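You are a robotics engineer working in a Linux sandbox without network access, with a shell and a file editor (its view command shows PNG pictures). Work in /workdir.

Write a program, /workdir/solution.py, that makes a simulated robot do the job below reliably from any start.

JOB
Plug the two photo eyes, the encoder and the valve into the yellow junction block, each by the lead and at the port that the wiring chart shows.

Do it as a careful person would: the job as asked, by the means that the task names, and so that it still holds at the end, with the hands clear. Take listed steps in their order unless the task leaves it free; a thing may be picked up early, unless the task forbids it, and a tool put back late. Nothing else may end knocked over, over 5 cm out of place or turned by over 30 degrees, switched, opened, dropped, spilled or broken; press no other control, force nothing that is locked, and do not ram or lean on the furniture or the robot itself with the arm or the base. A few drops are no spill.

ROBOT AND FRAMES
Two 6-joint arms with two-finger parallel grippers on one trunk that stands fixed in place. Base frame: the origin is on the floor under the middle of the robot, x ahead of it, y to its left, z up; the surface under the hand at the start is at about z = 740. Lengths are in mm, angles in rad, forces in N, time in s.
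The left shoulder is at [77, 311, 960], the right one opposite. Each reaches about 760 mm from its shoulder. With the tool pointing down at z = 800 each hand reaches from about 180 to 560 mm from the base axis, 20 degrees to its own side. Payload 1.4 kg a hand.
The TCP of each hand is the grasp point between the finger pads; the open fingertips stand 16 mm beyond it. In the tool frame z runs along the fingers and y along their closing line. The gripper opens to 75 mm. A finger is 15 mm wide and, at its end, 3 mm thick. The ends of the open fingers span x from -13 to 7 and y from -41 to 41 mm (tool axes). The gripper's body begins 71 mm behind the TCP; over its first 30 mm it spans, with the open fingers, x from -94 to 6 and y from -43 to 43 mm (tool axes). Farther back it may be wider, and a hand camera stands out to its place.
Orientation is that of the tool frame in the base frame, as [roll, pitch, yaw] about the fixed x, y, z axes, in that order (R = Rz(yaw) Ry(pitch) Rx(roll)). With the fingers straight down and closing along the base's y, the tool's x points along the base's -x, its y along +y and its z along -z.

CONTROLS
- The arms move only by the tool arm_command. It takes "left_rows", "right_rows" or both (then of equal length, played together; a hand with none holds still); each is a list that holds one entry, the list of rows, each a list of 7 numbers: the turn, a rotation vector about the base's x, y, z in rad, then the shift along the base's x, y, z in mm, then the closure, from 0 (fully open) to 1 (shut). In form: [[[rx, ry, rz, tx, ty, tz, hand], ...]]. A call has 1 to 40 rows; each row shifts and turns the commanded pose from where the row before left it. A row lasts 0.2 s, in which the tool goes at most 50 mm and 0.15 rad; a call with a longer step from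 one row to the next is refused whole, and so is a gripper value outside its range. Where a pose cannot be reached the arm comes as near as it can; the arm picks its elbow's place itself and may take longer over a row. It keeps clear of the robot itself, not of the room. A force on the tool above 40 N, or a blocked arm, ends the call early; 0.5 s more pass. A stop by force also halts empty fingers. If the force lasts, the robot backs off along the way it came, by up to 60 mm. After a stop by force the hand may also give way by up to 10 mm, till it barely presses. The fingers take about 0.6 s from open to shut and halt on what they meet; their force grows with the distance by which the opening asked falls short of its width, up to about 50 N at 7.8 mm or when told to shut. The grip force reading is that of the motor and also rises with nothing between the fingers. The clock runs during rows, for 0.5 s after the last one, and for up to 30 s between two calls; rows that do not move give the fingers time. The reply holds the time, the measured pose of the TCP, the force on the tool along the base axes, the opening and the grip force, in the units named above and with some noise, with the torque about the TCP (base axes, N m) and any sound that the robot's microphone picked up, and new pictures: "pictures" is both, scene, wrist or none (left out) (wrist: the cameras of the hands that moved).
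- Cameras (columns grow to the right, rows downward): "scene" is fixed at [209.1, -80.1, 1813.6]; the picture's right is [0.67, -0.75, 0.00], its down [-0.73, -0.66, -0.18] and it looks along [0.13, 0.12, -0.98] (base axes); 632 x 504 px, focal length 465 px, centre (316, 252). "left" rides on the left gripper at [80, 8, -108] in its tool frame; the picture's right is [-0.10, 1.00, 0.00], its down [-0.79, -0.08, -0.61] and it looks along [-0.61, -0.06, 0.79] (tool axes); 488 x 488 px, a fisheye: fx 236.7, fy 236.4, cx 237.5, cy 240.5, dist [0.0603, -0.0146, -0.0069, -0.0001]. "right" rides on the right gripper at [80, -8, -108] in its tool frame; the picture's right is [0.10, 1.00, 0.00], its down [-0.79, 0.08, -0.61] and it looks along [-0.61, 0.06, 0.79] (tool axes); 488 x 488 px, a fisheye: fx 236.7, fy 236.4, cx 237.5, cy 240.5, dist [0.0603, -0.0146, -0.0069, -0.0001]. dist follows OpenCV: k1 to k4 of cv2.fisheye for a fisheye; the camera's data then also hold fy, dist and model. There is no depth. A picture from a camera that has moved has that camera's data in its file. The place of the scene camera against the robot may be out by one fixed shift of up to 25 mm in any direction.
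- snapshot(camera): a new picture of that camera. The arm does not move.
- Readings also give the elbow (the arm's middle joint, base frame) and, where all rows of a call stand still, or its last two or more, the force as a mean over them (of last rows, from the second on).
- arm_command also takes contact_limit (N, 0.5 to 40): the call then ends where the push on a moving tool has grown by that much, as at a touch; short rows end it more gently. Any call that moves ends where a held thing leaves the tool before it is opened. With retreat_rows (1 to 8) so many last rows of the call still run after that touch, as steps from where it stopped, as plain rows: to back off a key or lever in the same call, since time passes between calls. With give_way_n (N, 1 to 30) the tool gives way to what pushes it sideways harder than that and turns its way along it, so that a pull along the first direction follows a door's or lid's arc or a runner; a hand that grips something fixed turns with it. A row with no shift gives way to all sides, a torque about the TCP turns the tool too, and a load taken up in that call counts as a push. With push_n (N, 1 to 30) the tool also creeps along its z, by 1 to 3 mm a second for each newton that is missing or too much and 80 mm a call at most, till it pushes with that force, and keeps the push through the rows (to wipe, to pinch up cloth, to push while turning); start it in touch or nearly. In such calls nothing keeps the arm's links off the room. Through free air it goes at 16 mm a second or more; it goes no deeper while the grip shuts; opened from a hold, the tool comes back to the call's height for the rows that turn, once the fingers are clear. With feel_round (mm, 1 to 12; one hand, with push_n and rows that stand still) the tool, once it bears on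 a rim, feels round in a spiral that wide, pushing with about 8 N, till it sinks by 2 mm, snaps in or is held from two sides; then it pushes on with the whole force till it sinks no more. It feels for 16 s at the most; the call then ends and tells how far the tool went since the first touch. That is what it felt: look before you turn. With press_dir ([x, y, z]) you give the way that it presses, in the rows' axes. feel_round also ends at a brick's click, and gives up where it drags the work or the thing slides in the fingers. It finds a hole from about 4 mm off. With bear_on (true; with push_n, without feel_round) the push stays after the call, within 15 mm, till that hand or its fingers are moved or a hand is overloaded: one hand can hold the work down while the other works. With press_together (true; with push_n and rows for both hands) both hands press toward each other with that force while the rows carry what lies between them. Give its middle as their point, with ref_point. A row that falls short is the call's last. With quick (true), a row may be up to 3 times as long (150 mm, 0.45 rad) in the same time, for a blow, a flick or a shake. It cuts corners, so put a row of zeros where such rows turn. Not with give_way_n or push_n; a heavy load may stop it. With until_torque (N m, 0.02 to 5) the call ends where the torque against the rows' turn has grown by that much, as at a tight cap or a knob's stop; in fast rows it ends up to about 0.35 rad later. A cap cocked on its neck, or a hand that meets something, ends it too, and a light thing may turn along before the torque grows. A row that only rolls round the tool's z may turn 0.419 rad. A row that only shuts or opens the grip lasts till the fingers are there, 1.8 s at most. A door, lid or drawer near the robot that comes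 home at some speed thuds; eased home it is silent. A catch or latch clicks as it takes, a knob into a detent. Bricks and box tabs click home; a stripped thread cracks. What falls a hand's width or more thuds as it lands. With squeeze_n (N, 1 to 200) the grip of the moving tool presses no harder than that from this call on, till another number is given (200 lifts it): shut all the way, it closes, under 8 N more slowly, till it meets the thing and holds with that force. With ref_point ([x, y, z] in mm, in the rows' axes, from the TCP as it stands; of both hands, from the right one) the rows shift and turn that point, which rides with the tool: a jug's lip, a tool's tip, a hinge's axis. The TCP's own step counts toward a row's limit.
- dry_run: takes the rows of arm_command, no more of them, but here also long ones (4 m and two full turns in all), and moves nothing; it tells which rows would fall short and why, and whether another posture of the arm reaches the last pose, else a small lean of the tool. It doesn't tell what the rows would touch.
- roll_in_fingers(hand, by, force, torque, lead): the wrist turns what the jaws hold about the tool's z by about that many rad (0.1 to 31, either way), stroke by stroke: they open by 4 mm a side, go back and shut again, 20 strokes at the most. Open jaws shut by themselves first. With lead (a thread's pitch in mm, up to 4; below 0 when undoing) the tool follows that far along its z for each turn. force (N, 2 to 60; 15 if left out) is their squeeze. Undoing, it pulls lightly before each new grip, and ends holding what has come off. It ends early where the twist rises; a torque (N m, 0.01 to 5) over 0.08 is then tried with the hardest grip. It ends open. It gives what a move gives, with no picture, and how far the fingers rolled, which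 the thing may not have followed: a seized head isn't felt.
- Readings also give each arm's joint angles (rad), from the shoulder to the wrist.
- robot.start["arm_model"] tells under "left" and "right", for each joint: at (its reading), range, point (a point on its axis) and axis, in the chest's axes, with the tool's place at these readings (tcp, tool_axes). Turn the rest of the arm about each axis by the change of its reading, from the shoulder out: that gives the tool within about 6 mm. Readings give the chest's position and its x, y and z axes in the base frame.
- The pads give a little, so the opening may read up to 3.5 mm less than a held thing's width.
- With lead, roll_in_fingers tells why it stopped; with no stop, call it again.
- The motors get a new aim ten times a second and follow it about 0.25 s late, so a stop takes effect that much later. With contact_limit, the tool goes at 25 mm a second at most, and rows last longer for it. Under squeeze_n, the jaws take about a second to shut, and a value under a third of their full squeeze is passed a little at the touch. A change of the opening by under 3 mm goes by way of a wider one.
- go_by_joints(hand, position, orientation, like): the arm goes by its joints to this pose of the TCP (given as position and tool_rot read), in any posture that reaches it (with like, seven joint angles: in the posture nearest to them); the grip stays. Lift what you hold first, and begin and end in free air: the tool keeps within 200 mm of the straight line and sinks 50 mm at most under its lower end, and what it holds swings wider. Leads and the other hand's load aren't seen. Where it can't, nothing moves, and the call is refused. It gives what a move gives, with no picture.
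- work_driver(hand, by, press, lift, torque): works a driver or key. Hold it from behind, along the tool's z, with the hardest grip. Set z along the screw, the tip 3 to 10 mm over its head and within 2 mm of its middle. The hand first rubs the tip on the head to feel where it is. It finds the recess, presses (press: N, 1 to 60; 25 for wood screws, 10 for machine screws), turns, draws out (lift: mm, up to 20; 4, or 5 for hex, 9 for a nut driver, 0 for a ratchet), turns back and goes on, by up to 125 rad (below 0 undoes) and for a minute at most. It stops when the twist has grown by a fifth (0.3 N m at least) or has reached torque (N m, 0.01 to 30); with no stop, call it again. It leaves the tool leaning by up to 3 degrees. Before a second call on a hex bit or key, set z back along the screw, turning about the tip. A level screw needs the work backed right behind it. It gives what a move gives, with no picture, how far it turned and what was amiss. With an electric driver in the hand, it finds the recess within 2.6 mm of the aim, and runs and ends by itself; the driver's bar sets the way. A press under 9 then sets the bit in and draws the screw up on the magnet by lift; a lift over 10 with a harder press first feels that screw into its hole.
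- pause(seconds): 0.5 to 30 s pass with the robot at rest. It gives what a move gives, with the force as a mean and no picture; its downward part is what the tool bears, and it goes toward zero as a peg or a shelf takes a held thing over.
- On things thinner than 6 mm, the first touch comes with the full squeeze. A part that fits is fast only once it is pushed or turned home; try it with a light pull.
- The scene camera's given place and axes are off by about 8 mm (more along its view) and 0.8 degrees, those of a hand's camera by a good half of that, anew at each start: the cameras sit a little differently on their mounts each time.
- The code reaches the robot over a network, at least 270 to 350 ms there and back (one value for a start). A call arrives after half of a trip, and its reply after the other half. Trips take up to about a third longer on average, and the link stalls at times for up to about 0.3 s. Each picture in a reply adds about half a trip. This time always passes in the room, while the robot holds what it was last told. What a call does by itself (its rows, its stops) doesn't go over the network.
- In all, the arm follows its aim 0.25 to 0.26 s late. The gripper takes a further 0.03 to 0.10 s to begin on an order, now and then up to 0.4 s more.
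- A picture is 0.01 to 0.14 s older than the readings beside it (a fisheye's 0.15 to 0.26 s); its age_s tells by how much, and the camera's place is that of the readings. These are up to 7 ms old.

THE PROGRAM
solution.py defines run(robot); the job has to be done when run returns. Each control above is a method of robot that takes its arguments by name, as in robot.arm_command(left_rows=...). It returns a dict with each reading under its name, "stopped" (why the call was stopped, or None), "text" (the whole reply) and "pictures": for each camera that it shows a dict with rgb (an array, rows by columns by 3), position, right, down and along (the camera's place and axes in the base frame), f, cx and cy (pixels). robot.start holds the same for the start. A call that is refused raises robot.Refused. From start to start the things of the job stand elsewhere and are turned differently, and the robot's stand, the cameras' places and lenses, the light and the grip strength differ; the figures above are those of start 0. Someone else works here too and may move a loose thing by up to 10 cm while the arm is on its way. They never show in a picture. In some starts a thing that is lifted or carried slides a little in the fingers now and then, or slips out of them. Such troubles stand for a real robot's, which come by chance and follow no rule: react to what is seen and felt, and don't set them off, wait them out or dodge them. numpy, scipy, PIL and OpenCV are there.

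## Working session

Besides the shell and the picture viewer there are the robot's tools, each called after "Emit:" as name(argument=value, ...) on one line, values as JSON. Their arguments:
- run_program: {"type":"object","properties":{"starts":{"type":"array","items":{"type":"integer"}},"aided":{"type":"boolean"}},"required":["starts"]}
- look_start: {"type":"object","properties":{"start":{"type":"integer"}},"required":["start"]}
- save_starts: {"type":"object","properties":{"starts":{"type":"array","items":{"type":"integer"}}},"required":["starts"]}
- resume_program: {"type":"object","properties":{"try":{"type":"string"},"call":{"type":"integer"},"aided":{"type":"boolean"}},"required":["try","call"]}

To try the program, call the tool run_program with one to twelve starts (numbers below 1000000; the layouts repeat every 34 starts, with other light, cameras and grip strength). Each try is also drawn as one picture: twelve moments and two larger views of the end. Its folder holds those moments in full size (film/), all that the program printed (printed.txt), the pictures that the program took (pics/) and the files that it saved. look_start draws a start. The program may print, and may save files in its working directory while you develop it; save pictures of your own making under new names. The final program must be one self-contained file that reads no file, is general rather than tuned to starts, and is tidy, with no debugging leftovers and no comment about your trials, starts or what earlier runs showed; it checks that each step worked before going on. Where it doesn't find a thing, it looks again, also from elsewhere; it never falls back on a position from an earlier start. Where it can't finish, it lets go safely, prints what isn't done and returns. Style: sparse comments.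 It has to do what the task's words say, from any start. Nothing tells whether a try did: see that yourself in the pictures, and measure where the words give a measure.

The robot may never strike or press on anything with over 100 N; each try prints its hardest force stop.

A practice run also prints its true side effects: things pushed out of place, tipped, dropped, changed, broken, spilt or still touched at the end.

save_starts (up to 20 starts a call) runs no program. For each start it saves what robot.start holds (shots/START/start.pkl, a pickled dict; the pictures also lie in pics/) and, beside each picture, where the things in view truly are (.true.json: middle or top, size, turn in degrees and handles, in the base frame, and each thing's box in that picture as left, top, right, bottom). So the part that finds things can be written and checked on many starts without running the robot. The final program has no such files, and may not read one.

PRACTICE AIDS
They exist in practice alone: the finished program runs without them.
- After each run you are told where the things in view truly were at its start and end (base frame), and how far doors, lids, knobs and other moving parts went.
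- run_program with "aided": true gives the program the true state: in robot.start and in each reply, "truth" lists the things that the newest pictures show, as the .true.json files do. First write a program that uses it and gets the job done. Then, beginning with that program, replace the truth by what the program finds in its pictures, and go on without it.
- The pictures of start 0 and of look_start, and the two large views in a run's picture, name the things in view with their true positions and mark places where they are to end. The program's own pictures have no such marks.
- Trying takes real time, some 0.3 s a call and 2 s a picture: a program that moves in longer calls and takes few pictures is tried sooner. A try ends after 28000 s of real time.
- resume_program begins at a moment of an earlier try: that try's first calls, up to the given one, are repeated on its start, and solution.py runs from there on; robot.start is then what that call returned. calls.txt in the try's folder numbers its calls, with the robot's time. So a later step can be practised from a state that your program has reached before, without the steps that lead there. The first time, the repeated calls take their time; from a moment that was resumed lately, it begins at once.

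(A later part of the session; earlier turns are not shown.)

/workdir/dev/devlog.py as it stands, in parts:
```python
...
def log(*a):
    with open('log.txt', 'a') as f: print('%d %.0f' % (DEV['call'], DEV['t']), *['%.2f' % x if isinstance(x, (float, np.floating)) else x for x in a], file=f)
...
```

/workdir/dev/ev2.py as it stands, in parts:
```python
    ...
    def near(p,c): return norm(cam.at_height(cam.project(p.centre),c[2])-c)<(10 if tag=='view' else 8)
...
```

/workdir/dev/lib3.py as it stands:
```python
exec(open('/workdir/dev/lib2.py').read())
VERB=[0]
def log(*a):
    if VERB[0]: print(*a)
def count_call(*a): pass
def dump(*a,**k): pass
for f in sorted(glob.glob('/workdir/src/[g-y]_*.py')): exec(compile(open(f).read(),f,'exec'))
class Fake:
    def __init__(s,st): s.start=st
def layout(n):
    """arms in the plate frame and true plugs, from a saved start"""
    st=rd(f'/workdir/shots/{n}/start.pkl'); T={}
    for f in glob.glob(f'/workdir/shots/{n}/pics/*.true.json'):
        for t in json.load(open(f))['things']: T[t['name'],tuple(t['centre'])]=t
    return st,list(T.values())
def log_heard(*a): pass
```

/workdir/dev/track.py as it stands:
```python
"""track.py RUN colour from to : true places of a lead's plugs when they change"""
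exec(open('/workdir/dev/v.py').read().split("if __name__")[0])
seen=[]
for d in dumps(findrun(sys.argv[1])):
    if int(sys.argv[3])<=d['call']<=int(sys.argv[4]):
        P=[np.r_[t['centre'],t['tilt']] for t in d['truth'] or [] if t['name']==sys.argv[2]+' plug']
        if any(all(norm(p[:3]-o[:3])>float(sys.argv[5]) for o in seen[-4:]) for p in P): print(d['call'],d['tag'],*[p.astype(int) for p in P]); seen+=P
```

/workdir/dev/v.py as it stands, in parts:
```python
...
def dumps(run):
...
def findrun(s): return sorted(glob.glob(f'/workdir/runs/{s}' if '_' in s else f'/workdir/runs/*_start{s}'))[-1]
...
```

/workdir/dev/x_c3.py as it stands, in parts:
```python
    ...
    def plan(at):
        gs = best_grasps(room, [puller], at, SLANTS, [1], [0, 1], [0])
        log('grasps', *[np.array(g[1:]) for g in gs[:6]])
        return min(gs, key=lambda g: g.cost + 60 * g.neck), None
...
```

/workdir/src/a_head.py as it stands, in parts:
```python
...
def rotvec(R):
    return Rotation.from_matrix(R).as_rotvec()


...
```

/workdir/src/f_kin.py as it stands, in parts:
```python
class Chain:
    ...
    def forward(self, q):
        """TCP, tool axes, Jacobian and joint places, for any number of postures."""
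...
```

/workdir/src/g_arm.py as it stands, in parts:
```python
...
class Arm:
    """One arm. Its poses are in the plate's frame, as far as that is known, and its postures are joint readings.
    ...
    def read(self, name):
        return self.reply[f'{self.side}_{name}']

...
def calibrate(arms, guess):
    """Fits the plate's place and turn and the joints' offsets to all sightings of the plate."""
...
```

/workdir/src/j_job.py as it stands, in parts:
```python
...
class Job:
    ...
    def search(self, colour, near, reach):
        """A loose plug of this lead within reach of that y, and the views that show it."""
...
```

View /workdir/runs/035_start23/film.png

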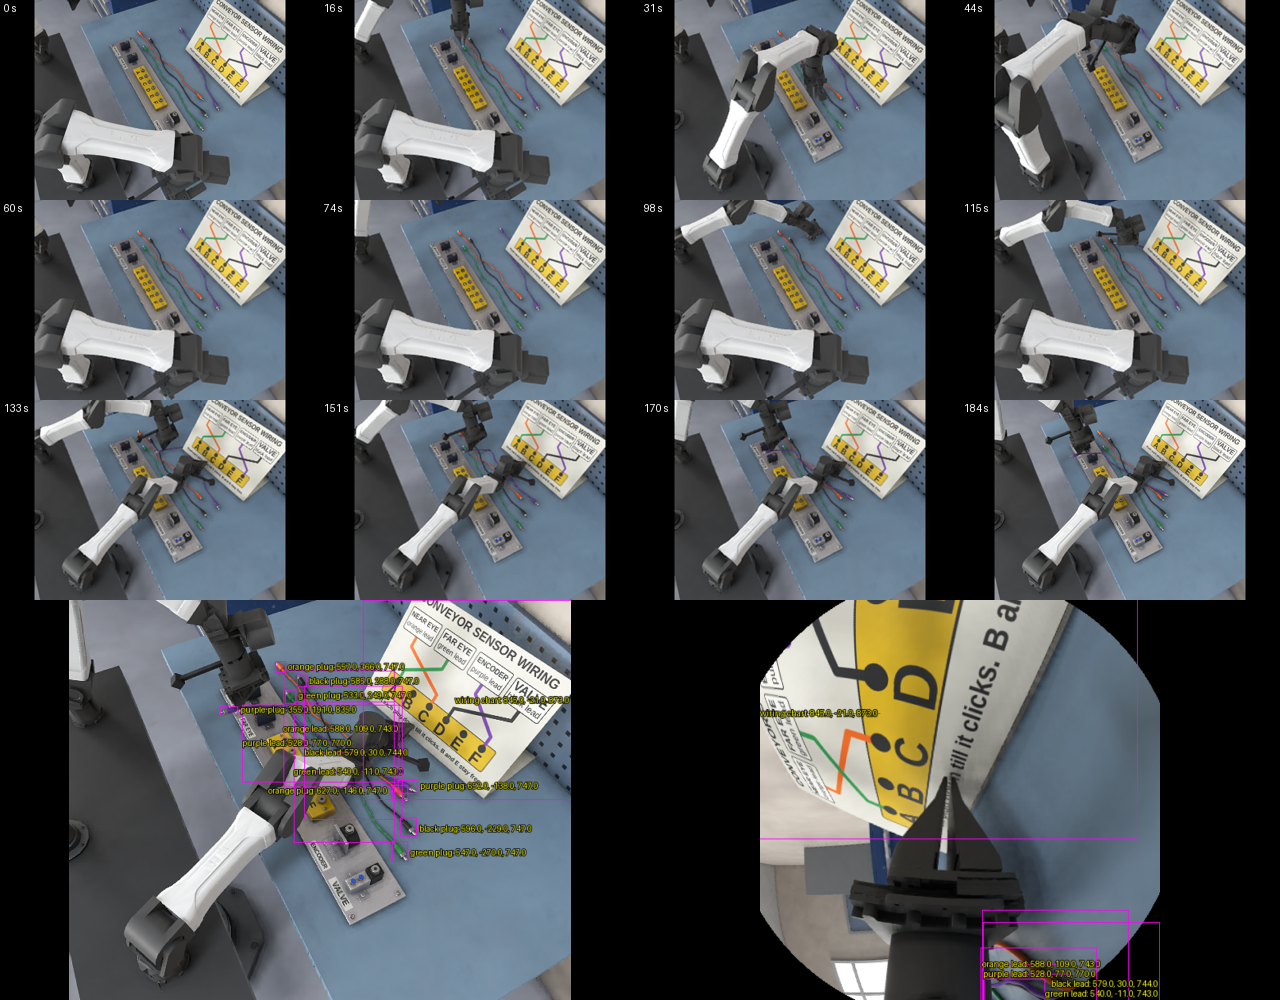

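```bash
cd /workdir; cat > dev/t75.py <<'EOF'
import glob,re,sys
for f in sorted(glob.glob('runs/02[5-9]_*/log.txt')+glob.glob('runs/03*/log.txt')):
    L=open(f).read().split('\n'); plan=None; near=[]
    for i,l in enumerate(L):
        w=l.split()
        if len(w)<3: continue
        if w[2]=='plan' or w[2]=='grasps':
            m=re.search(r'\[([^\]]*)\]',l); plan=[float(x) for x in m.group(1).split()] if m else None; near=[]
        if w[2]=='caged': plan=None
        if w[2]=='near': near.append([float(x) for x in re.search(r'\[([^\]]*)\]',l).group(1).split()])
        if w[2]=='down' and plan and abs(plan[2])>=30 and near:
            sh=next(x for x in L[i:] if ' shut ' in x)
            nx=next((x for x in L[i+2:i+9] if ' held ' in x or '###' in x),'')
            print(f.split('/')[1],w[0],'sl%d fl%d ln%d nk%d'%tuple(plan[:4]),'x%.0f dx%.1f'%(near[-1][0],near[-1][0]-near[0][0]),'|',' '.join(l.split()[3:])[:60],'|',re.sub(r'\] [-\d.]+ \[[^\]]*\]',lambda m:m.group(0).split(' [')[0],' '.join(sh.split()[3:]),1)[:45],'|',' '.join(nx.split()[2:])[:8], nx.split()[-2:])
EOF
python3 dev/t75.py | cut -c1-220
```

```text
025_start38 296 sl75 fl1 ln45 nk1 x263 dx-1.3 | [ 0.44 -10.24 0.66] 6.87 [-2.3, 0.8, 3.3] | [-1.01 -7.32 1.9 ] 3.70 2.90 [-2.4, 0.9, 7.0] | held [26 ['0.68', '2.00']
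025_start39 162 sl75 fl1 ln35 nk1 x143 dx1.6 | [ 0.37 -3.64 -1.74] 3.54 [-4.1, -2.6, 1.6] | [-3.68 -4.99 -0.02] 2.09 2.50 [-3.8, -2.0, 4. | held [22 ['0.62', '2.50']
025_start39 191 sl88 fl1 ln30 nk1 x148 dx-0.6 | [-0. -1.81 0.11] 0.81 [-3.6, -2.7, 1.4] | [0.11 0.35 1.41] -1.40 5.70 [-2.9, -0.7, 3.9] | held [26 ['0.66', '5.80']
025_start39 558 sl88 fl1 ln45 nk1 x271 dx0.1 | [-0.83 -3.4 2.82] 0.40 [-4.5, -0.8, 0.9] | [-0.22 -0.14 3.77] -2.57 5.40 [3.5, 1.4, 3.1] | held [27 ['0.76', '5.40']
025_start40 331 sl75 fl1 ln35 nk1 x221 dx-0.2 | [ 2.13 -3.29 -2.21] 4.09 [-5.6, 0.7, 3.8] | [-0.1 -3.48 0. ] 1.98 3.00 [-1.6, 0.5, 6.3] | held [27 ['0.60', '3.00']
025_start57 359 sl102 fl-1 ln-50 nk1 x273 dx14.5 | [-3.28 -5.11 2.69] 2.66 [-3.5, -0.9, 3.3] | [-2.82 2.04 5.8 ] -4.83 0.10 [-8.0, -3.2, 6.6 | held [-1 ['0.18', '0.10']
027_start23 39 sl115 fl1 ln-50 nk1 x340 dx0.1 | [0.64 4.23 0.13] 3.00 [-3.8, 1.1, 3.3] | [1.04 0.61 2.57] -1.31 4.40 [-2.5, 0.6, 3.9] | held [27 ['0.69', '4.40']
027_start26 40 sl88 fl1 ln45 nk1 x306 dx1.2 | [ 0.59 -3.14 0.63] 1.79 [-6.2, -0.7, 3.4] | [ 0.68 -1.07 2.05] -0.68 5.30 [-2.9, 0.4, 6.0 | held [26 ['0.69', '5.30']
027_start4 322 sl115 fl-1 ln40 nk1 x258 dx0.1 | [-3.41 -0.1 -4.11] 3.90 [0.8, 0.1, 1.5] | [-2.09 -6.69 -1.89] -2.32 0.20 [-1.8, 0.9, 4. | held [-1 ['0.09', '0.20']
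027_start4 351 sl115 fl-1 ln50 nk1 x298 dx8.9 | [-10.14 -10.4 -20.61] 6.79 [5.2, 0.2, 0.1] | [ -9.87 -20.08 -19.15] -1.55 0.00 [-1.4, 0.3, | held [-1 ['0.10', '0.00']
027_start4 380 sl115 fl-1 ln55 nk1 x303 dx4.1 | [ -3.84 -0.32 -11.16] 6.47 [2.0, 0.6, 1.3] | [-3.04 -9.47 -9.53] -2.06 0.00 [-1.7, 0.5, 3. | held [-1 ['0.09', '0.00']
027_start4 488 sl75 fl-1 ln-50 nk1 x248 dx3.1 | [ 1.45 -5.65 0.1 ] 4.51 [-2.8, 0.5, 2.1] | [ 0.92 -2.32 1.35] 1.09 4.70 [-2.4, 0.4, 6.7] | held [-2 ['0.26', '4.40']
027_start4 517 sl115 fl1 ln-50 nk1 x256 dx-0.1 | [ 0.42 2.93 -0.34] 2.33 [-9.6, 4.6, 9.2] | [ 1.47 -2.03 1.37] -2.76 1.90 [-5.2, 2.3, 9.5 | held [33 ['0.70', '2.00']
027_start9 168 sl88 fl-1 ln35 nk1 x216 dx-1.8 | [-0.3 2.4 -1.31] 2.44 [-3.4, -1.0, 2.7] | [0.09 0.3 1.48] -1.04 4.60 [-1.6, -0.6, 5.7] | held [-3 ['0.28', '4.20']
027_start9 197 sl115 fl1 ln30 nk0 x220 dx0.1 | [-0.22 -1.51 -2.19] 2.55 [-7.0, -3.0, 5.3] | [ 0.58 0.66 -0.04] -0.51 11.80 [-4.1, -1.3, 6 | held [13 ['0.61', '11.80']
029_start23 31 sl88 fl1 ln-50 nk1 x340 dx0.1 | [0.91 5.31 1. ] 3.45 [2.4, -0.9, 1.1] | [0.99 1.47 2.36] -0.37 6.40 [-0.5, 0.5, 4.7] | held [24 ['0.72', '6.40']
029_start26 30 sl88 fl1 ln45 nk1 x307 dx1.1 | [ 0.2 -3.38 -0.49] 2.74 [1.7, 1.0, 1.1] | [-0.77 -1.3 1.84] -0.40 5.20 [-1.8, -0.3, 4.9 | held [27 ['0.69', '5.10']
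030_start1 257 sl88 fl1 ln45 nk1 x310 dx-0.2 | [ 2.21 -6.02 -0.43] 4.62 [-0.7, -0.7, 2.4] | [ 0.93 -2.78 1.51] 0.92 5.80 [-2.1, -0.2, 5.2 | held [25 ['0.78', '5.80']
030_start18 260 sl75 fl1 ln35 nk1 x302 dx1.3 | [ 2.32 -1.8 -1.38] 2.62 [-6.1, -0.5, 4.7] | [ 0.43 -2.7 0.29] 1.41 2.60 [-3.6, 0.2, 6.4] | held [21 ['0.66', '2.20']
030_start19 259 sl88 fl1 ln45 nk1 x271 dx-0.7 | [ 0.88 -4.76 0.92] 2.73 [-3.3, 0.1, 4.3] | [ 1. -1.68 2.38] -0.47 5.10 [2.8, 0.5, 4.8] | held [27 ['0.78', '5.10']
030_start22 168 sl88 fl-1 ln50 nk1 x260 dx-0.6 | [0.24 3.82 0.38] 2.69 [-13.0, -2.9, 8.2] | [0.39 5.4 0.92] 3.56 2.90 [-1.7, 0.4, 2.7] | held [-3 ['0.32', '2.90']
030_start22 306 sl88 fl1 ln-35 nk1 x218 dx0.4 | [ 0.62 1.72 -2.34] 2.92 [-9.1, 0.3, 6.7] | [ 0.11 -0.05 -1.16] 0.92 5.90 [-3.0, -0.3, 5. | held [25 ['0.82', '5.90']
030_start5 232 sl102 fl1 ln40 nk0 x227 dx-0.1 | [-0.54 -4.01 -1.02] 3.43 [-0.2, 0.2, 3.2] | [ 0.24 -0.95 1.11] -0.26 11.90 [1.3, 0.2, 6.2 | held [ 6 ['0.74', '11.90']
030_start6 307 sl75 fl1 ln35 nk1 x219 dx0.2 | [ 3.36 -0.33 -2.87] 3.18 [-6.6, 2.1, 5.5] | [ 2.93 0.45 -0.3 ] 0.60 6.00 [0.0, 0.8, 5.7] | held [21 ['0.63', '2.20']
030_start8 256 sl88 fl1 ln30 nk1 x268 dx-0.1 | [ 0.07 -1.06 -0.78] 1.21 [-5.4, 0.6, 5.6] | [0.52 1.09 0.52] -0.98 6.50 [-1.5, 0.3, 5.7] | held [23 ['0.78', '6.50']
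033_start29 167 sl88 fl1 ln-30 nk1 x204 dx-0.6 | [ 0.59 1.01 -2.09] 2.33 [-6.4, 0.2, 5.3] | [ 1.15 -0.76 -0.28] -0.11 6.40 [-1.8, -0.4, 6 | held [23 ['0.84', '6.40']
033_start31 260 sl88 fl1 ln35 nk1 x213 dx-0.1 | [ 3.22 -0.27 -3.63] 3.22 [-9.1, 0.7, 8.7] | [ 2.92 -0.46 -0.92] 1.10 6.10 [-2.3, 0.6, 7.7 | held [25 ['0.71', '6.10']
033_start33 259 sl88 fl1 ln45 nk1 x231 dx-0.1 | [ 0.07 -4.4 -1.18] 3.95 [0.5, 0.3, 2.8] | [-0.99 -1.05 1.22] -0.15 4.50 [-4.2, 0.1, 5.1 | held [29 ['0.78', '4.90']
033_start4 306 sl88 fl1 ln45 nk1 x260 dx0.0 | [-0.76 -4.78 -0.05] 3.40 [-3.8, 0.1, 3.0] | [-0.39 -1.56 1.69] -0.10 5.50 [1.7, -0.5, 4.6 | held [26 ['0.75', '5.50']
033_start5 263 sl88 fl1 ln50 nk1 x274 dx0.3 | [ 0.12 -4.07 -0.23] 3.26 [-4.9, -1.0, 1.4] | [-0.7 -0.3 1.07] -0.47 6.00 [-0.1, -0.1, 3.2] | held [25 ['0.71', '6.00']
035_start23 39 sl102 fl1 ln-50 nk1 x341 dx0.1 | [0.31 4.57 1.32] 2.63 [-4.8, 1.3, 1.7] | [0.76 1.12 2.09] -0.55 6.20 [0.5, -0.1, 3.9] | held [23 ['0.66', '6.20']
035_start26 40 sl88 fl1 ln45 nk1 x309 dx6.1 | [ 0.03 -4.12 -5.61] 6.94 [-3.6, -0.3, 1.4] | [-1.54 9.98 0.05] -6.50 0.00 [-3.4, 0.2, 1.9] | ### the  ['purple', 'plug']/workdir/dev/t75.py:14: DeprecationWarning: 'count' is passed as positional argument
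  print(f.split('/')[1],w[0],'sl%d fl%d ln%d nk%d'%tuple(plan[:4]),'x%.0f dx%.1f'%(near[-1][0],near[-1][0]-near[0][0]),'|',' '.join(l.split()[3:])[:60],'|',re.sub(r'\] [-\d.]+ \[[^\]]*\]',lambda m:m.group(0).split(' [')[0],' '.join(sh.split()[3:]),1)[:45],'|',' '.join(nx.split()[2:])[:8], nx.split()[-2:])
```

```bash
cd /workdir; cut -c1-250 runs/035_start26/log.txt | tail -42; grep -E "reg|fit|hover|near" runs/029_start26/log.txt | cut -c1-200 | head -20
```

```text
4 9   reg 0.66 [ 0.25  1.78 -0.12] [-0.25 -0.12  0.25]
6 16   reg 0.67 [-2.23 -2.22 -2.04] [ 0.61  0.12 -0.43]
6 16 fit [441.88  -0.86 738.82] [ 0.48  0.    0.24  0.22  3.03  1.11 -0.4   0.    0.    0.   -0.    0.   -0.  ]
9 26 mount [  78.45   -7.46 -106.6 ] 0.60
9 26   reg 0.72 [-20.76  -6.83  -2.88] [ 0.04 -3.87  0.99]
11 32   reg 0.71 [-2.56 -1.04 -0.69] [-0.07 -0.52 -0.28]
13 40   reg 0.73 [-2.12  1.78 -2.76] [-0.59 -0.2   0.34]
13 40 fit [440.    -0.74 738.93] [-0.03  0.1   0.19  0.21  3.09  1.08 -0.78 -0.04  0.07 -0.14 -3.72  1.36  0.74]
15 46 chart [325.07  66.05   0.    -0.1 ] 0.77
15 46    ink [-1.01 -4.84 -0.41] [-0.38  0.99 -0.34  0.2 ]
15 46    ink [-1.75  1.56  5.23] [ 0.99 -0.36 -0.57  0.31]
15 46    ink [-1.44  2.05 -5.39] [-0.66 -0.21  0.99  0.24]
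15 46    ink [-2.83 -0.38 -0.19] [0.08 0.22 0.23 0.99]
15 46    ink [-1.56  0.97  4.61] [ 0.98 -0.28 -0.62  0.31]
15 46    ink [-0.13 -0.03  0.02] [ 0.23  0.32 -0.03  0.95]
15 46    ink [-1.24 -7.89 -0.89] [-0.42  1.   -0.33  0.15]
15 46    ink [-3.21  0.17 -0.28] [0.13 0.04 0.34 0.99]
15 46    ink [-0.01 -0.06 -0.  ] [-0.35  0.99 -0.4   0.15]
15 46    ink [-1.25  2.05 -5.57] [-0.68 -0.2   0.99  0.21]
15 46 chart ([Lead(colour='orange', device='near eye', port='C', side=1.0), Lead(colour='green', device='far eye', port='A', side=1.0), Lead(colour='purple', device='encoder', port='F', side=-1.0), Lead(colour='black', device='valve', port='D', side=
       [ 296.79,  253.99,   -0.  ]]))
17 50   reg 0.70 [ 2.53 -0.6  -1.98] [ 0.1   0.19 -0.18]
19 56   reg 0.73 [0.2  0.38 1.27] [ 0.06  0.31 -0.  ]
22 65   reg 0.69 [0.88 0.27 1.96] [-0.05  0.46 -0.15]
24 70   reg 0.67 [ 1.09  0.94 -1.57] [-0.19 -0.14 -0.09]
24 70 search purple (array([218.42, 193.92,   6.66]), array([-0.14,  0.99,  0.  ]), 0.63) (array([ 300.86, -312.56,    6.4 ]), array([ 0.2 , -0.98, -0.  ]), 0.51) T [219. 197.   8.] 90 [ 304. -314.    8.] 90
27 78   reg 0.70 [ 1.35  0.23 -2.01] [0.05 0.17 0.04]
29 82   reg 0.74 [0.62 0.2  0.26] [-0.    0.1   0.05]
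29 82 search purple (array([ 300.13, -312.64,    6.94]), array([ 0.2 , -0.98, -0.  ]), 0.7) (array([218.42, 192.9 ,   7.42]), array([-0.23,  0.97,  0.  ]), 0.53) T [219. 197.   8.] 90 [ 304. -314.    8.] 90
29 82 grasps [88.   1.  45.   1.   0.  59.9] [75.   1.  45.   1.   0.  63.3] [102.    1.   45.    1.    0.   64.1] [115.    1.   50.    1.    0.   70.5] [ 88.     1.    40.     0.     0.   118.26] [ 75.    1.   40.    0.    0.  122.5]
32 90   reg 0.61 [-7.49  5.53 -4.33] [ 0.29 -0.05 -0.39]
32 90 hover (array([ 301.62, -317.33,    7.16]), array([ 0.17, -0.99, -0.  ]), 0.88) (array([ 301.6 , -317.33,    7.2 ]), array([ 0.17, -0.99,  0.  ]), 0.89)
34 94  near [ 303.06 -315.45    7.2 ] [ 0.18 -0.98  0.  ] 0.94 [ 13.86   0.31 -39.31] [0.1, -0.2, 1.0]
34 94   cover 0.00
36 98  near [ 305.81 -315.59    7.2 ] [ 0.19 -0.98  0.  ] 0.91 [  3.23   3.41 -14.08] [-0.2, 0.0, 0.5]
36 98   cover 0.00
38 101  near [ 309.15 -315.45    7.2 ] [ 0.18 -0.98  0.  ] 0.92 [  2.91   3.78 -10.44] [3.3, -0.8, -0.8]
38 101   cover 0.00
40 104  down [ 0.03 -4.12 -5.61] 6.94 [-3.6, -0.3, 1.4]
42 108  shut [-1.54  9.98  0.05] -6.50 [-0.1  -0.09 -0.33] 0.00 [-3.4, 0.2, 1.9]
43 109    T [ 753. -314.  747.] 90
44 110 ### the fingers missed the purple plug
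2 3   reg 0.68 [ 19.72 -14.42   5.56] [ 2.1   3.3  -0.25]
4 9   reg 0.66 [0.28 0.73 0.06] [-0.14 -0.01  0.28]
6 16   reg 0.67 [-2.47 -1.62 -2.15] [ 0.63  0.01 -0.42]
6 16 fit [441.8   -0.94 738.84] [ 0.48 -0.    0.27  0.22  3.06  1.12 -0.35  0.    0.   -0.   -0.   -0.   -0.  ]
9 26   reg 0.72 [-20.16  -6.76  -2.7 ] [ 0.02 -3.78  1.02]
11 33   reg 0.72 [-3.24 -0.7  -0.39] [-0.12 -0.69 -0.25]
13 40   reg 0.73 [-1.23  1.21 -2.81] [-0.57 -0.2   0.18]
13 40 fit [439.98  -0.82 738.91] [-0.02  0.09  0.22  0.22  3.11  1.1  -0.74 -0.02  0.06 -0.15 -3.71  1.4   0.78]
15 46 chart ([Lead(colour='orange', device='near eye', port='C', side=1.0), Lead(colour='green', device='far eye', port='A', side=1.0), Lead(colour='purple', device='encoder', port='F', side=-1.0), Le
17 51   reg 0.69 [ 2.2  -0.24 -2.42] [ 0.17  0.1  -0.08]
19 55   reg 0.73 [0.56 0.14 0.74] [0.08 0.26 0.01]
22 65   reg 0.00 [0. 0. 0.] [0. 0. 0.]
22 65 hover (array([ 304.13, -316.56,    7.87]), array([ 0.17, -0.99,  0.  ]), 0.92) (array([ 304.42, -316.36,    7.61]), array([ 0.17, -0.99,  0.  ]), 0.91)
24 68  near [ 305.93 -315.39    7.87] [ 0.2  -0.98  0.  ] 0.95 [ 14.48   0.84 -38.24] [-1.5, 0.2, 0.7]
26 72  near [ 306.66 -315.24    7.87] [ 0.18 -0.98  0.  ] 0.97 [  4.42   2.14 -14.01] [-1.5, -0.5, 0.6]
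28 74  near [ 307.03 -315.1     7.87] [ 0.18 -0.98  0.  ] 0.97 [ 2.98 -0.4  -9.49] [-0.1, -0.1, 1.6]
```

```bash
cd /workdir; OMP_NUM_THREADS=1 python3 dev/v.py 035_start26 3 1 32:reg 32:hover 34:near 36:near 38:near 43:shut; python3 dev/track.py 035_start26 purple 20 50 1 2>&1 | tail
```

```text
22 reg [659 196 747  90] [ 743 -315  747   90]
43 shut [659 196 747  90] [ 753 -314  747   90]
```

View /workdir/view/a.png

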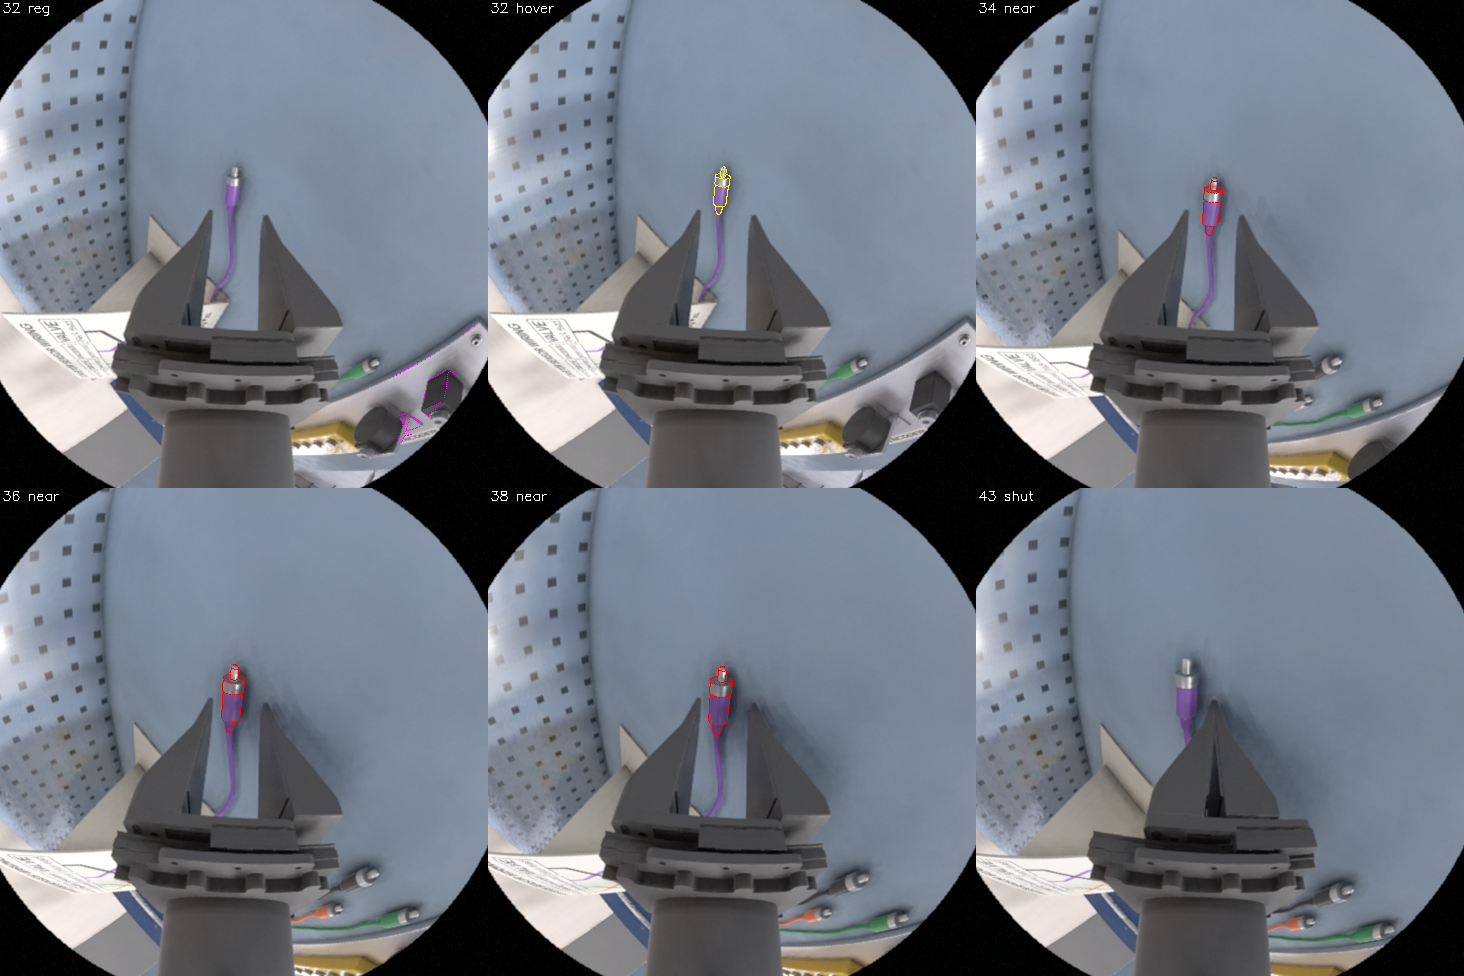

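```bash
cd /workdir; cat dev/lib3.py | head -40; cat dev/t42.py | head -30; ls shots/26
```

```text
exec(open('/workdir/dev/lib2.py').read())
VERB=[0]
def log(*a):
    if VERB[0]: print(*a)
def count_call(*a): pass
def dump(*a,**k): pass
for f in sorted(glob.glob('/workdir/src/[g-y]_*.py')): exec(compile(open(f).read(),f,'exec'))
class Fake:
    def __init__(s,st): s.start=st
def layout(n):
    """arms in the plate frame and true plugs, from a saved start"""
    st=rd(f'/workdir/shots/{n}/start.pkl'); T={}
    for f in glob.glob(f'/workdir/shots/{n}/pics/*.true.json'):
        for t in json.load(open(f))['things']: T[t['name'],tuple(t['centre'])]=t
    return st,list(T.values())
def log_heard(*a): pass
exec(open('/workdir/dev/lib3.py').read())
L=pickle.load(open('/workdir/dev/layouts.pkl','rb')); st,_=layout(0); room=Room()
def mk(plate,d4):
    o=np.array([*plate,740.]); arms=[Arm(Fake(st),s,o) for s in ('left','right')]
    for a in arms: a.true=a.chain.corrected(np.radians([0,0,0,d4,0,0]),np.eye(3),o)
    return arms,o
if sys.argv[0].endswith('t42.py'):
  for n,l in L.items():
    for k,c in enumerate(sorted(l['plugs']['purple'],key=lambda p:p[1])):
        if c[0]<(715 if k==0 else 750): continue
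        row=[]
        for d4 in (-4,0,4.8):
            arms,o=mk(l['plate'],d4)
            g=best_grasps(room,arms,Plug(c-o,heading(-90. if k==0 else 90.),1),SLANTS,[1,-1],[0,1],[0])
            row.append('%d/%d/%d/%d c%d'%(*g[0][1:5],g[0].cost) if g else '-')
        print(n,c[:2],row)
pics
start.pkl
```

```bash
cd /workdir; cat > dev/t76.py <<'EOF'
exec(open('/workdir/dev/v.py').read().split("if __name__")[0])
run=findrun(sys.argv[1]); n=int(sys.argv[1].split('start')[1]); D=dumps(run)
st,_=layout(n); arms=[Arm(Fake(st),s,np.array([430,0,740.])) for s in ('left','right')]
fit=np.r_[440,0,740,np.zeros(13)]
qs=[d for d in D if d['tag']=='shut'][0]
for d in D:
    if d['tag']=='reg' and d['share']>=.4:
        a=arms[d['side']=='right']; R=d['R']@d['eye'][0].T; p=d['t']-R@d['eye'][1]
        a.sightings.append((d['q'],p,R)); fit=calibrate(arms,fit)
        at,ax=a.true.forward(d['q'])[:2]
        print(d['call'],d['side'],'res',(p-at).round(1),np.degrees(rotvec(R@ax.T)).round(1),'tcp at shut',arms[qs['side']=='right'].true.forward(qs['q'])[0].round(1),np.degrees(fit[10:]).round(1))
EOF
OMP_NUM_THREADS=1 python3 dev/t76.py 035_start26
```

```text
2 left res [0.  0.  1.3] [ 0.2  0.2 -0. ] tcp at shut [ 294.2 -318.9    1.6] [0. 0. 0. 0. 0. 0.]
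4 left res [0.2 0.7 0.2] [-0.1 -0.1  0.1] tcp at shut [ 298.5 -315.9    1.7] [ 0. -0.  0. -0.  0.  0.]
6 left res [-1.1 -0.9 -0.7] [ 0.4  0.1 -0.2] tcp at shut [ 294.8 -318.     1.5] [-0.  0. -0.  0.  0.  0.]
9 right res [0.3 0.3 0.9] [-0.  -0.1 -0.1] tcp at shut [ 297.  -315.8   14.2] [-0.2 -0.1 -0.2 -3.3  1.   0.7]
11 right res [-0.6 -1.  -0.4] [-0.1 -0.3 -0.1] tcp at shut [ 295.8 -316.7   14.5] [-0.2 -0.1 -0.2 -3.6  1.1  0.8]
13 right res [-0.7  0.6 -1.3] [-0.4 -0.1  0.2] tcp at shut [ 294.8 -316.3   14.1] [-0.   0.1 -0.1 -3.7  1.4  0.7]
17 right res [ 0.7 -0.8 -2. ] [ 0.   0.1 -0.2] tcp at shut [ 295.2 -315.2   13.2] [ 0.1  0.2 -0.1 -3.8  1.4  1.1]
19 right res [-0.2  0.4  0.7] [ 0.   0.3 -0. ] tcp at shut [ 295.2 -315.    13.1] [ 0.2  0.2 -0.1 -3.8  1.3  1.1]
22 left res [ 0.2 -0.1  1.1] [-0.   0.4 -0.1] tcp at shut [ 295.  -315.1   13.2] [ 0.2  0.2 -0.1 -3.8  1.3  1.1]
24 left res [ 0.5  0.5 -1.2] [-0.1 -0.1 -0.1] tcp at shut [ 295.1 -315.1   13.1] [ 0.2  0.2 -0.1 -3.8  1.3  1. ]
27 right res [ 0.6  0.2 -2.1] [0.  0.1 0. ] tcp at shut [ 295.3 -314.6   12.7] [ 0.3  0.2 -0.1 -3.8  1.3  1.1]
29 right res [0.2 0.2 0.3] [-0.  0.  0.] tcp at shut [ 295.4 -314.6   12.7] [ 0.3  0.2 -0.1 -3.8  1.3  1.1]
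32 right res [-4.5  4.6 -2.5] [ 0.2 -0.2 -0.4] tcp at shut [ 292.3 -314.    11.3] [ 0.6  0.7  0.3 -4.6  1.4  1.3]
```

```bash
cd /workdir; cat > dev/t77.py <<'EOF'
import glob,re,sys
for f in sorted(glob.glob('runs/02[7]_*/log.txt')+glob.glob('runs/03[0-9]*/log.txt')):
    L=[l for l in open(f).read().split('\n') if ' search ' in l]
    if not L: continue
    c=L[0].split()[0]; out=[]
    for l in L:
        if l.split()[0]!=c: break
        P=[([float(x) for x in m.group(1).split(',')],float(m.group(2))) for m in re.finditer(r'\(array\(\[([^\]]*)\]\), array\([^)]*\), ([\d.]+)\)',l)]
        out.append(l.split()[3][:3]+' '+' '.join('%.2f(%d)'%(s,p[0]) for p,s in P[:3]))
    print(f.split('/')[1],' | '.join(out))
EOF
python3 dev/t77.py
```

```text
027_start12 ora 0.66(145) 0.61(187) | gre 0.64(99) 0.62(96) | pur 0.67(224) 0.66(290) | bla 0.81(185) 0.74(130) 0.38(-5)
027_start2 ora 0.59(179) 0.58(189) | gre 0.63(106) 0.49(128) | pur 0.65(234) 0.64(212) | bla 0.75(124) 0.71(140) 0.40(-6)
027_start23 ora 0.61(115) 0.60(185) | gre 0.65(105) 0.60(91) | pur 0.64(225) 0.54(333) | bla 0.80(155) 0.60(144) 0.37(1)
027_start25 ora 0.64(88) 0.62(188) | gre 0.65(104) 0.55(150) | pur 0.71(137) 0.63(226) | bla 0.74(141) 0.69(147) 0.39(-1)
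027_start26 ora 0.60(124) 0.57(126) | gre 0.63(101) 0.62(89) | pur 0.62(216) 0.53(300) | bla 0.78(148) 0.75(153) 0.44(139)
027_start28 ora 0.66(179) 0.61(192) | gre 0.62(115) 0.62(93) | pur 0.63(224) 0.58(247) | bla 0.80(131) 0.77(99) 0.40(-4)
027_start3 ora 0.63(201) 0.62(207) | gre 0.65(91) 0.59(147) | pur 0.64(234) 0.64(241) | bla 0.75(143) 0.71(94) 0.40(-6)
027_start30 ora 0.66(129) 0.62(194) | gre 0.66(112) 0.65(99) | pur 0.71(136) 0.63(169) | bla 0.75(195) 0.65(181) 0.39(-5)
027_start32 ora 0.61(205) 0.60(182) | gre 0.66(107) 0.63(92) | pur 0.74(110) 0.66(217) | bla 0.79(205) 0.64(141) 0.46(-5)
027_start4 ora 0.60(127) 0.49(210) | gre 0.60(177) 0.60(97) | pur 0.60(243) 0.52(256) | bla 0.70(138) 0.59(211) 0.38(-14)
027_start7 ora 0.58(196) 0.56(194) | gre 0.64(124) 0.54(169) | pur 0.64(203) 0.57(249) | bla 0.69(140) 0.45(77) 0.39(-6)
027_start9 ora 0.60(175) 0.59(170) | gre 0.64(107) 0.55(129) | pur 0.70(105) 0.56(213) | bla 0.68(153) 0.60(149)
030_start1 ora 0.64(204) 0.63(192) | gre 0.69(108) 0.68(102) | pur 0.67(224) 0.51(307) | bla 0.81(138) 0.78(150) 0.48(-8)
030_start10 ora 0.65(165) 0.50(237) | gre 0.67(98) 0.67(89) | pur 0.74(163) 0.68(213) | bla 0.81(142) 0.75(131) 0.48(-6)
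030_start11 ora 0.65(187) 0.63(196) | gre 0.70(96) 0.67(116) | pur 0.68(243) 0.56(236) | bla 0.86(154) 0.78(223) 0.49(-8)
030_start13 ora 0.62(185) 0.59(172) | gre 0.67(96) 0.65(107) | pur 0.65(218) 0.55(306) | bla 0.78(155) 0.75(150) 0.50(-6)
030_start15 ora 0.62(182) 0.60(197) | gre 0.67(150) 0.61(104) | pur 0.67(210) 0.51(263) | bla 0.75(148) 0.73(111) 0.44(-6)
030_start18 ora 0.58(189) 0.54(207) | gre 0.62(103) 0.57(151) | pur 0.61(213) 0.47(299) | bla 0.67(116) 0.62(157) 0.51(-3)
030_start19 ora 0.59(141) 0.49(182) | gre 0.67(94) 0.59(116) | pur 0.58(216) 0.51(270) | bla 0.69(156) 0.67(209) 0.51(-14)
030_start22 ora 0.62(190) 0.48(297) | gre 0.67(120) 0.63(106) | pur 0.56(259) 0.52(235) | bla 0.78(147) 0.77(142) 0.46(-10)
030_start5 ora 0.59(129) 0.58(201) | gre 0.65(117) 0.61(102) | pur 0.61(234) 0.54(271) | bla 0.76(144) 0.54(192) 0.45(-12)
030_start6 ora 0.56(202) 0.49(202) | gre 0.64(102) 0.60(190) | pur 0.64(240) 0.61(219) | bla 0.84(124) 0.75(174) 0.51(-11)
030_start8 ora 0.61(193) 0.60(231) | gre 0.68(94) 0.65(101) | pur 0.63(231) 0.59(266) | bla 0.84(145) 0.79(133) 0.48(-17)
033_start14 ora 0.70(164) 0.65(134) | gre 0.71(98) 0.65(120) | pur 0.69(191) 0.64(252) | bla 0.79(193) 0.66(130) 0.46(-4)
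033_start17 ora 0.66(159) 0.61(193) | gre 0.68(102) 0.67(92) | pur 0.77(118) 0.66(223) | bla 0.82(132) 0.79(158) 0.45(3)
033_start20 ora 0.65(158) 0.61(185) | gre 0.68(98) 0.67(103) | pur 0.55(222) 0.54(258) | bla 0.78(172) 0.74(133) 0.51(-10)
033_start24 ora 0.62(166) 0.60(217) | gre 0.65(112) 0.63(114) | pur 0.67(245) 0.63(241) | bla 0.74(191) 0.66(146) 0.52(-3)
033_start27 ora 0.73(90) 0.66(192) | gre 0.75(95) 0.68(120) | pur 0.71(188) 0.69(226) | bla 0.78(121) 0.66(224) 0.48(-6)
033_start29 ora 0.57(202) 0.52(218) | gre 0.67(110) 0.65(96) | pur 0.72(156) 0.55(263) | bla 0.74(168) 0.70(161) 0.53(-8)
033_start3 ora 0.65(209) 0.64(203) | gre 0.69(92) 0.65(148) | pur 0.68(236) 0.67(243) | bla 0.79(145) 0.78(95) 0.51(-1)
033_start30 ora 0.71(130) 0.60(196) | gre 0.72(101) 0.70(114) | pur 0.74(138) 0.71(171) | bla 0.79(197) 0.72(183) 0.46(-7)
033_start31 ora 0.63(151) 0.58(183) | gre 0.66(115) 0.62(103) | pur 0.58(230) 0.54(210) | bla 0.78(154) 0.65(144) 0.46(-13)
033_start33 ora 0.65(139) 0.60(194) | gre 0.66(105) 0.65(90) | pur 0.62(254) 0.61(229) | bla 0.78(123) 0.70(138) 0.47(-9)
033_start4 ora 0.64(128) 0.51(212) | gre 0.63(98) 0.62(179) | pur 0.62(245) 0.54(258) | bla 0.73(140) 0.59(213) 0.48(-8)
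033_start5 ora 0.59(129) 0.57(201) | gre 0.65(117) 0.63(102) | pur 0.61(234) 0.58(271) | bla 0.75(144) 0.54(192) 0.48(-10)
035_start12 pur 0.69(226) 0.65(293)
035_start23 pur 0.64(227) 0.53(335)
035_start26 pur 0.63(218) 0.51(300)
```

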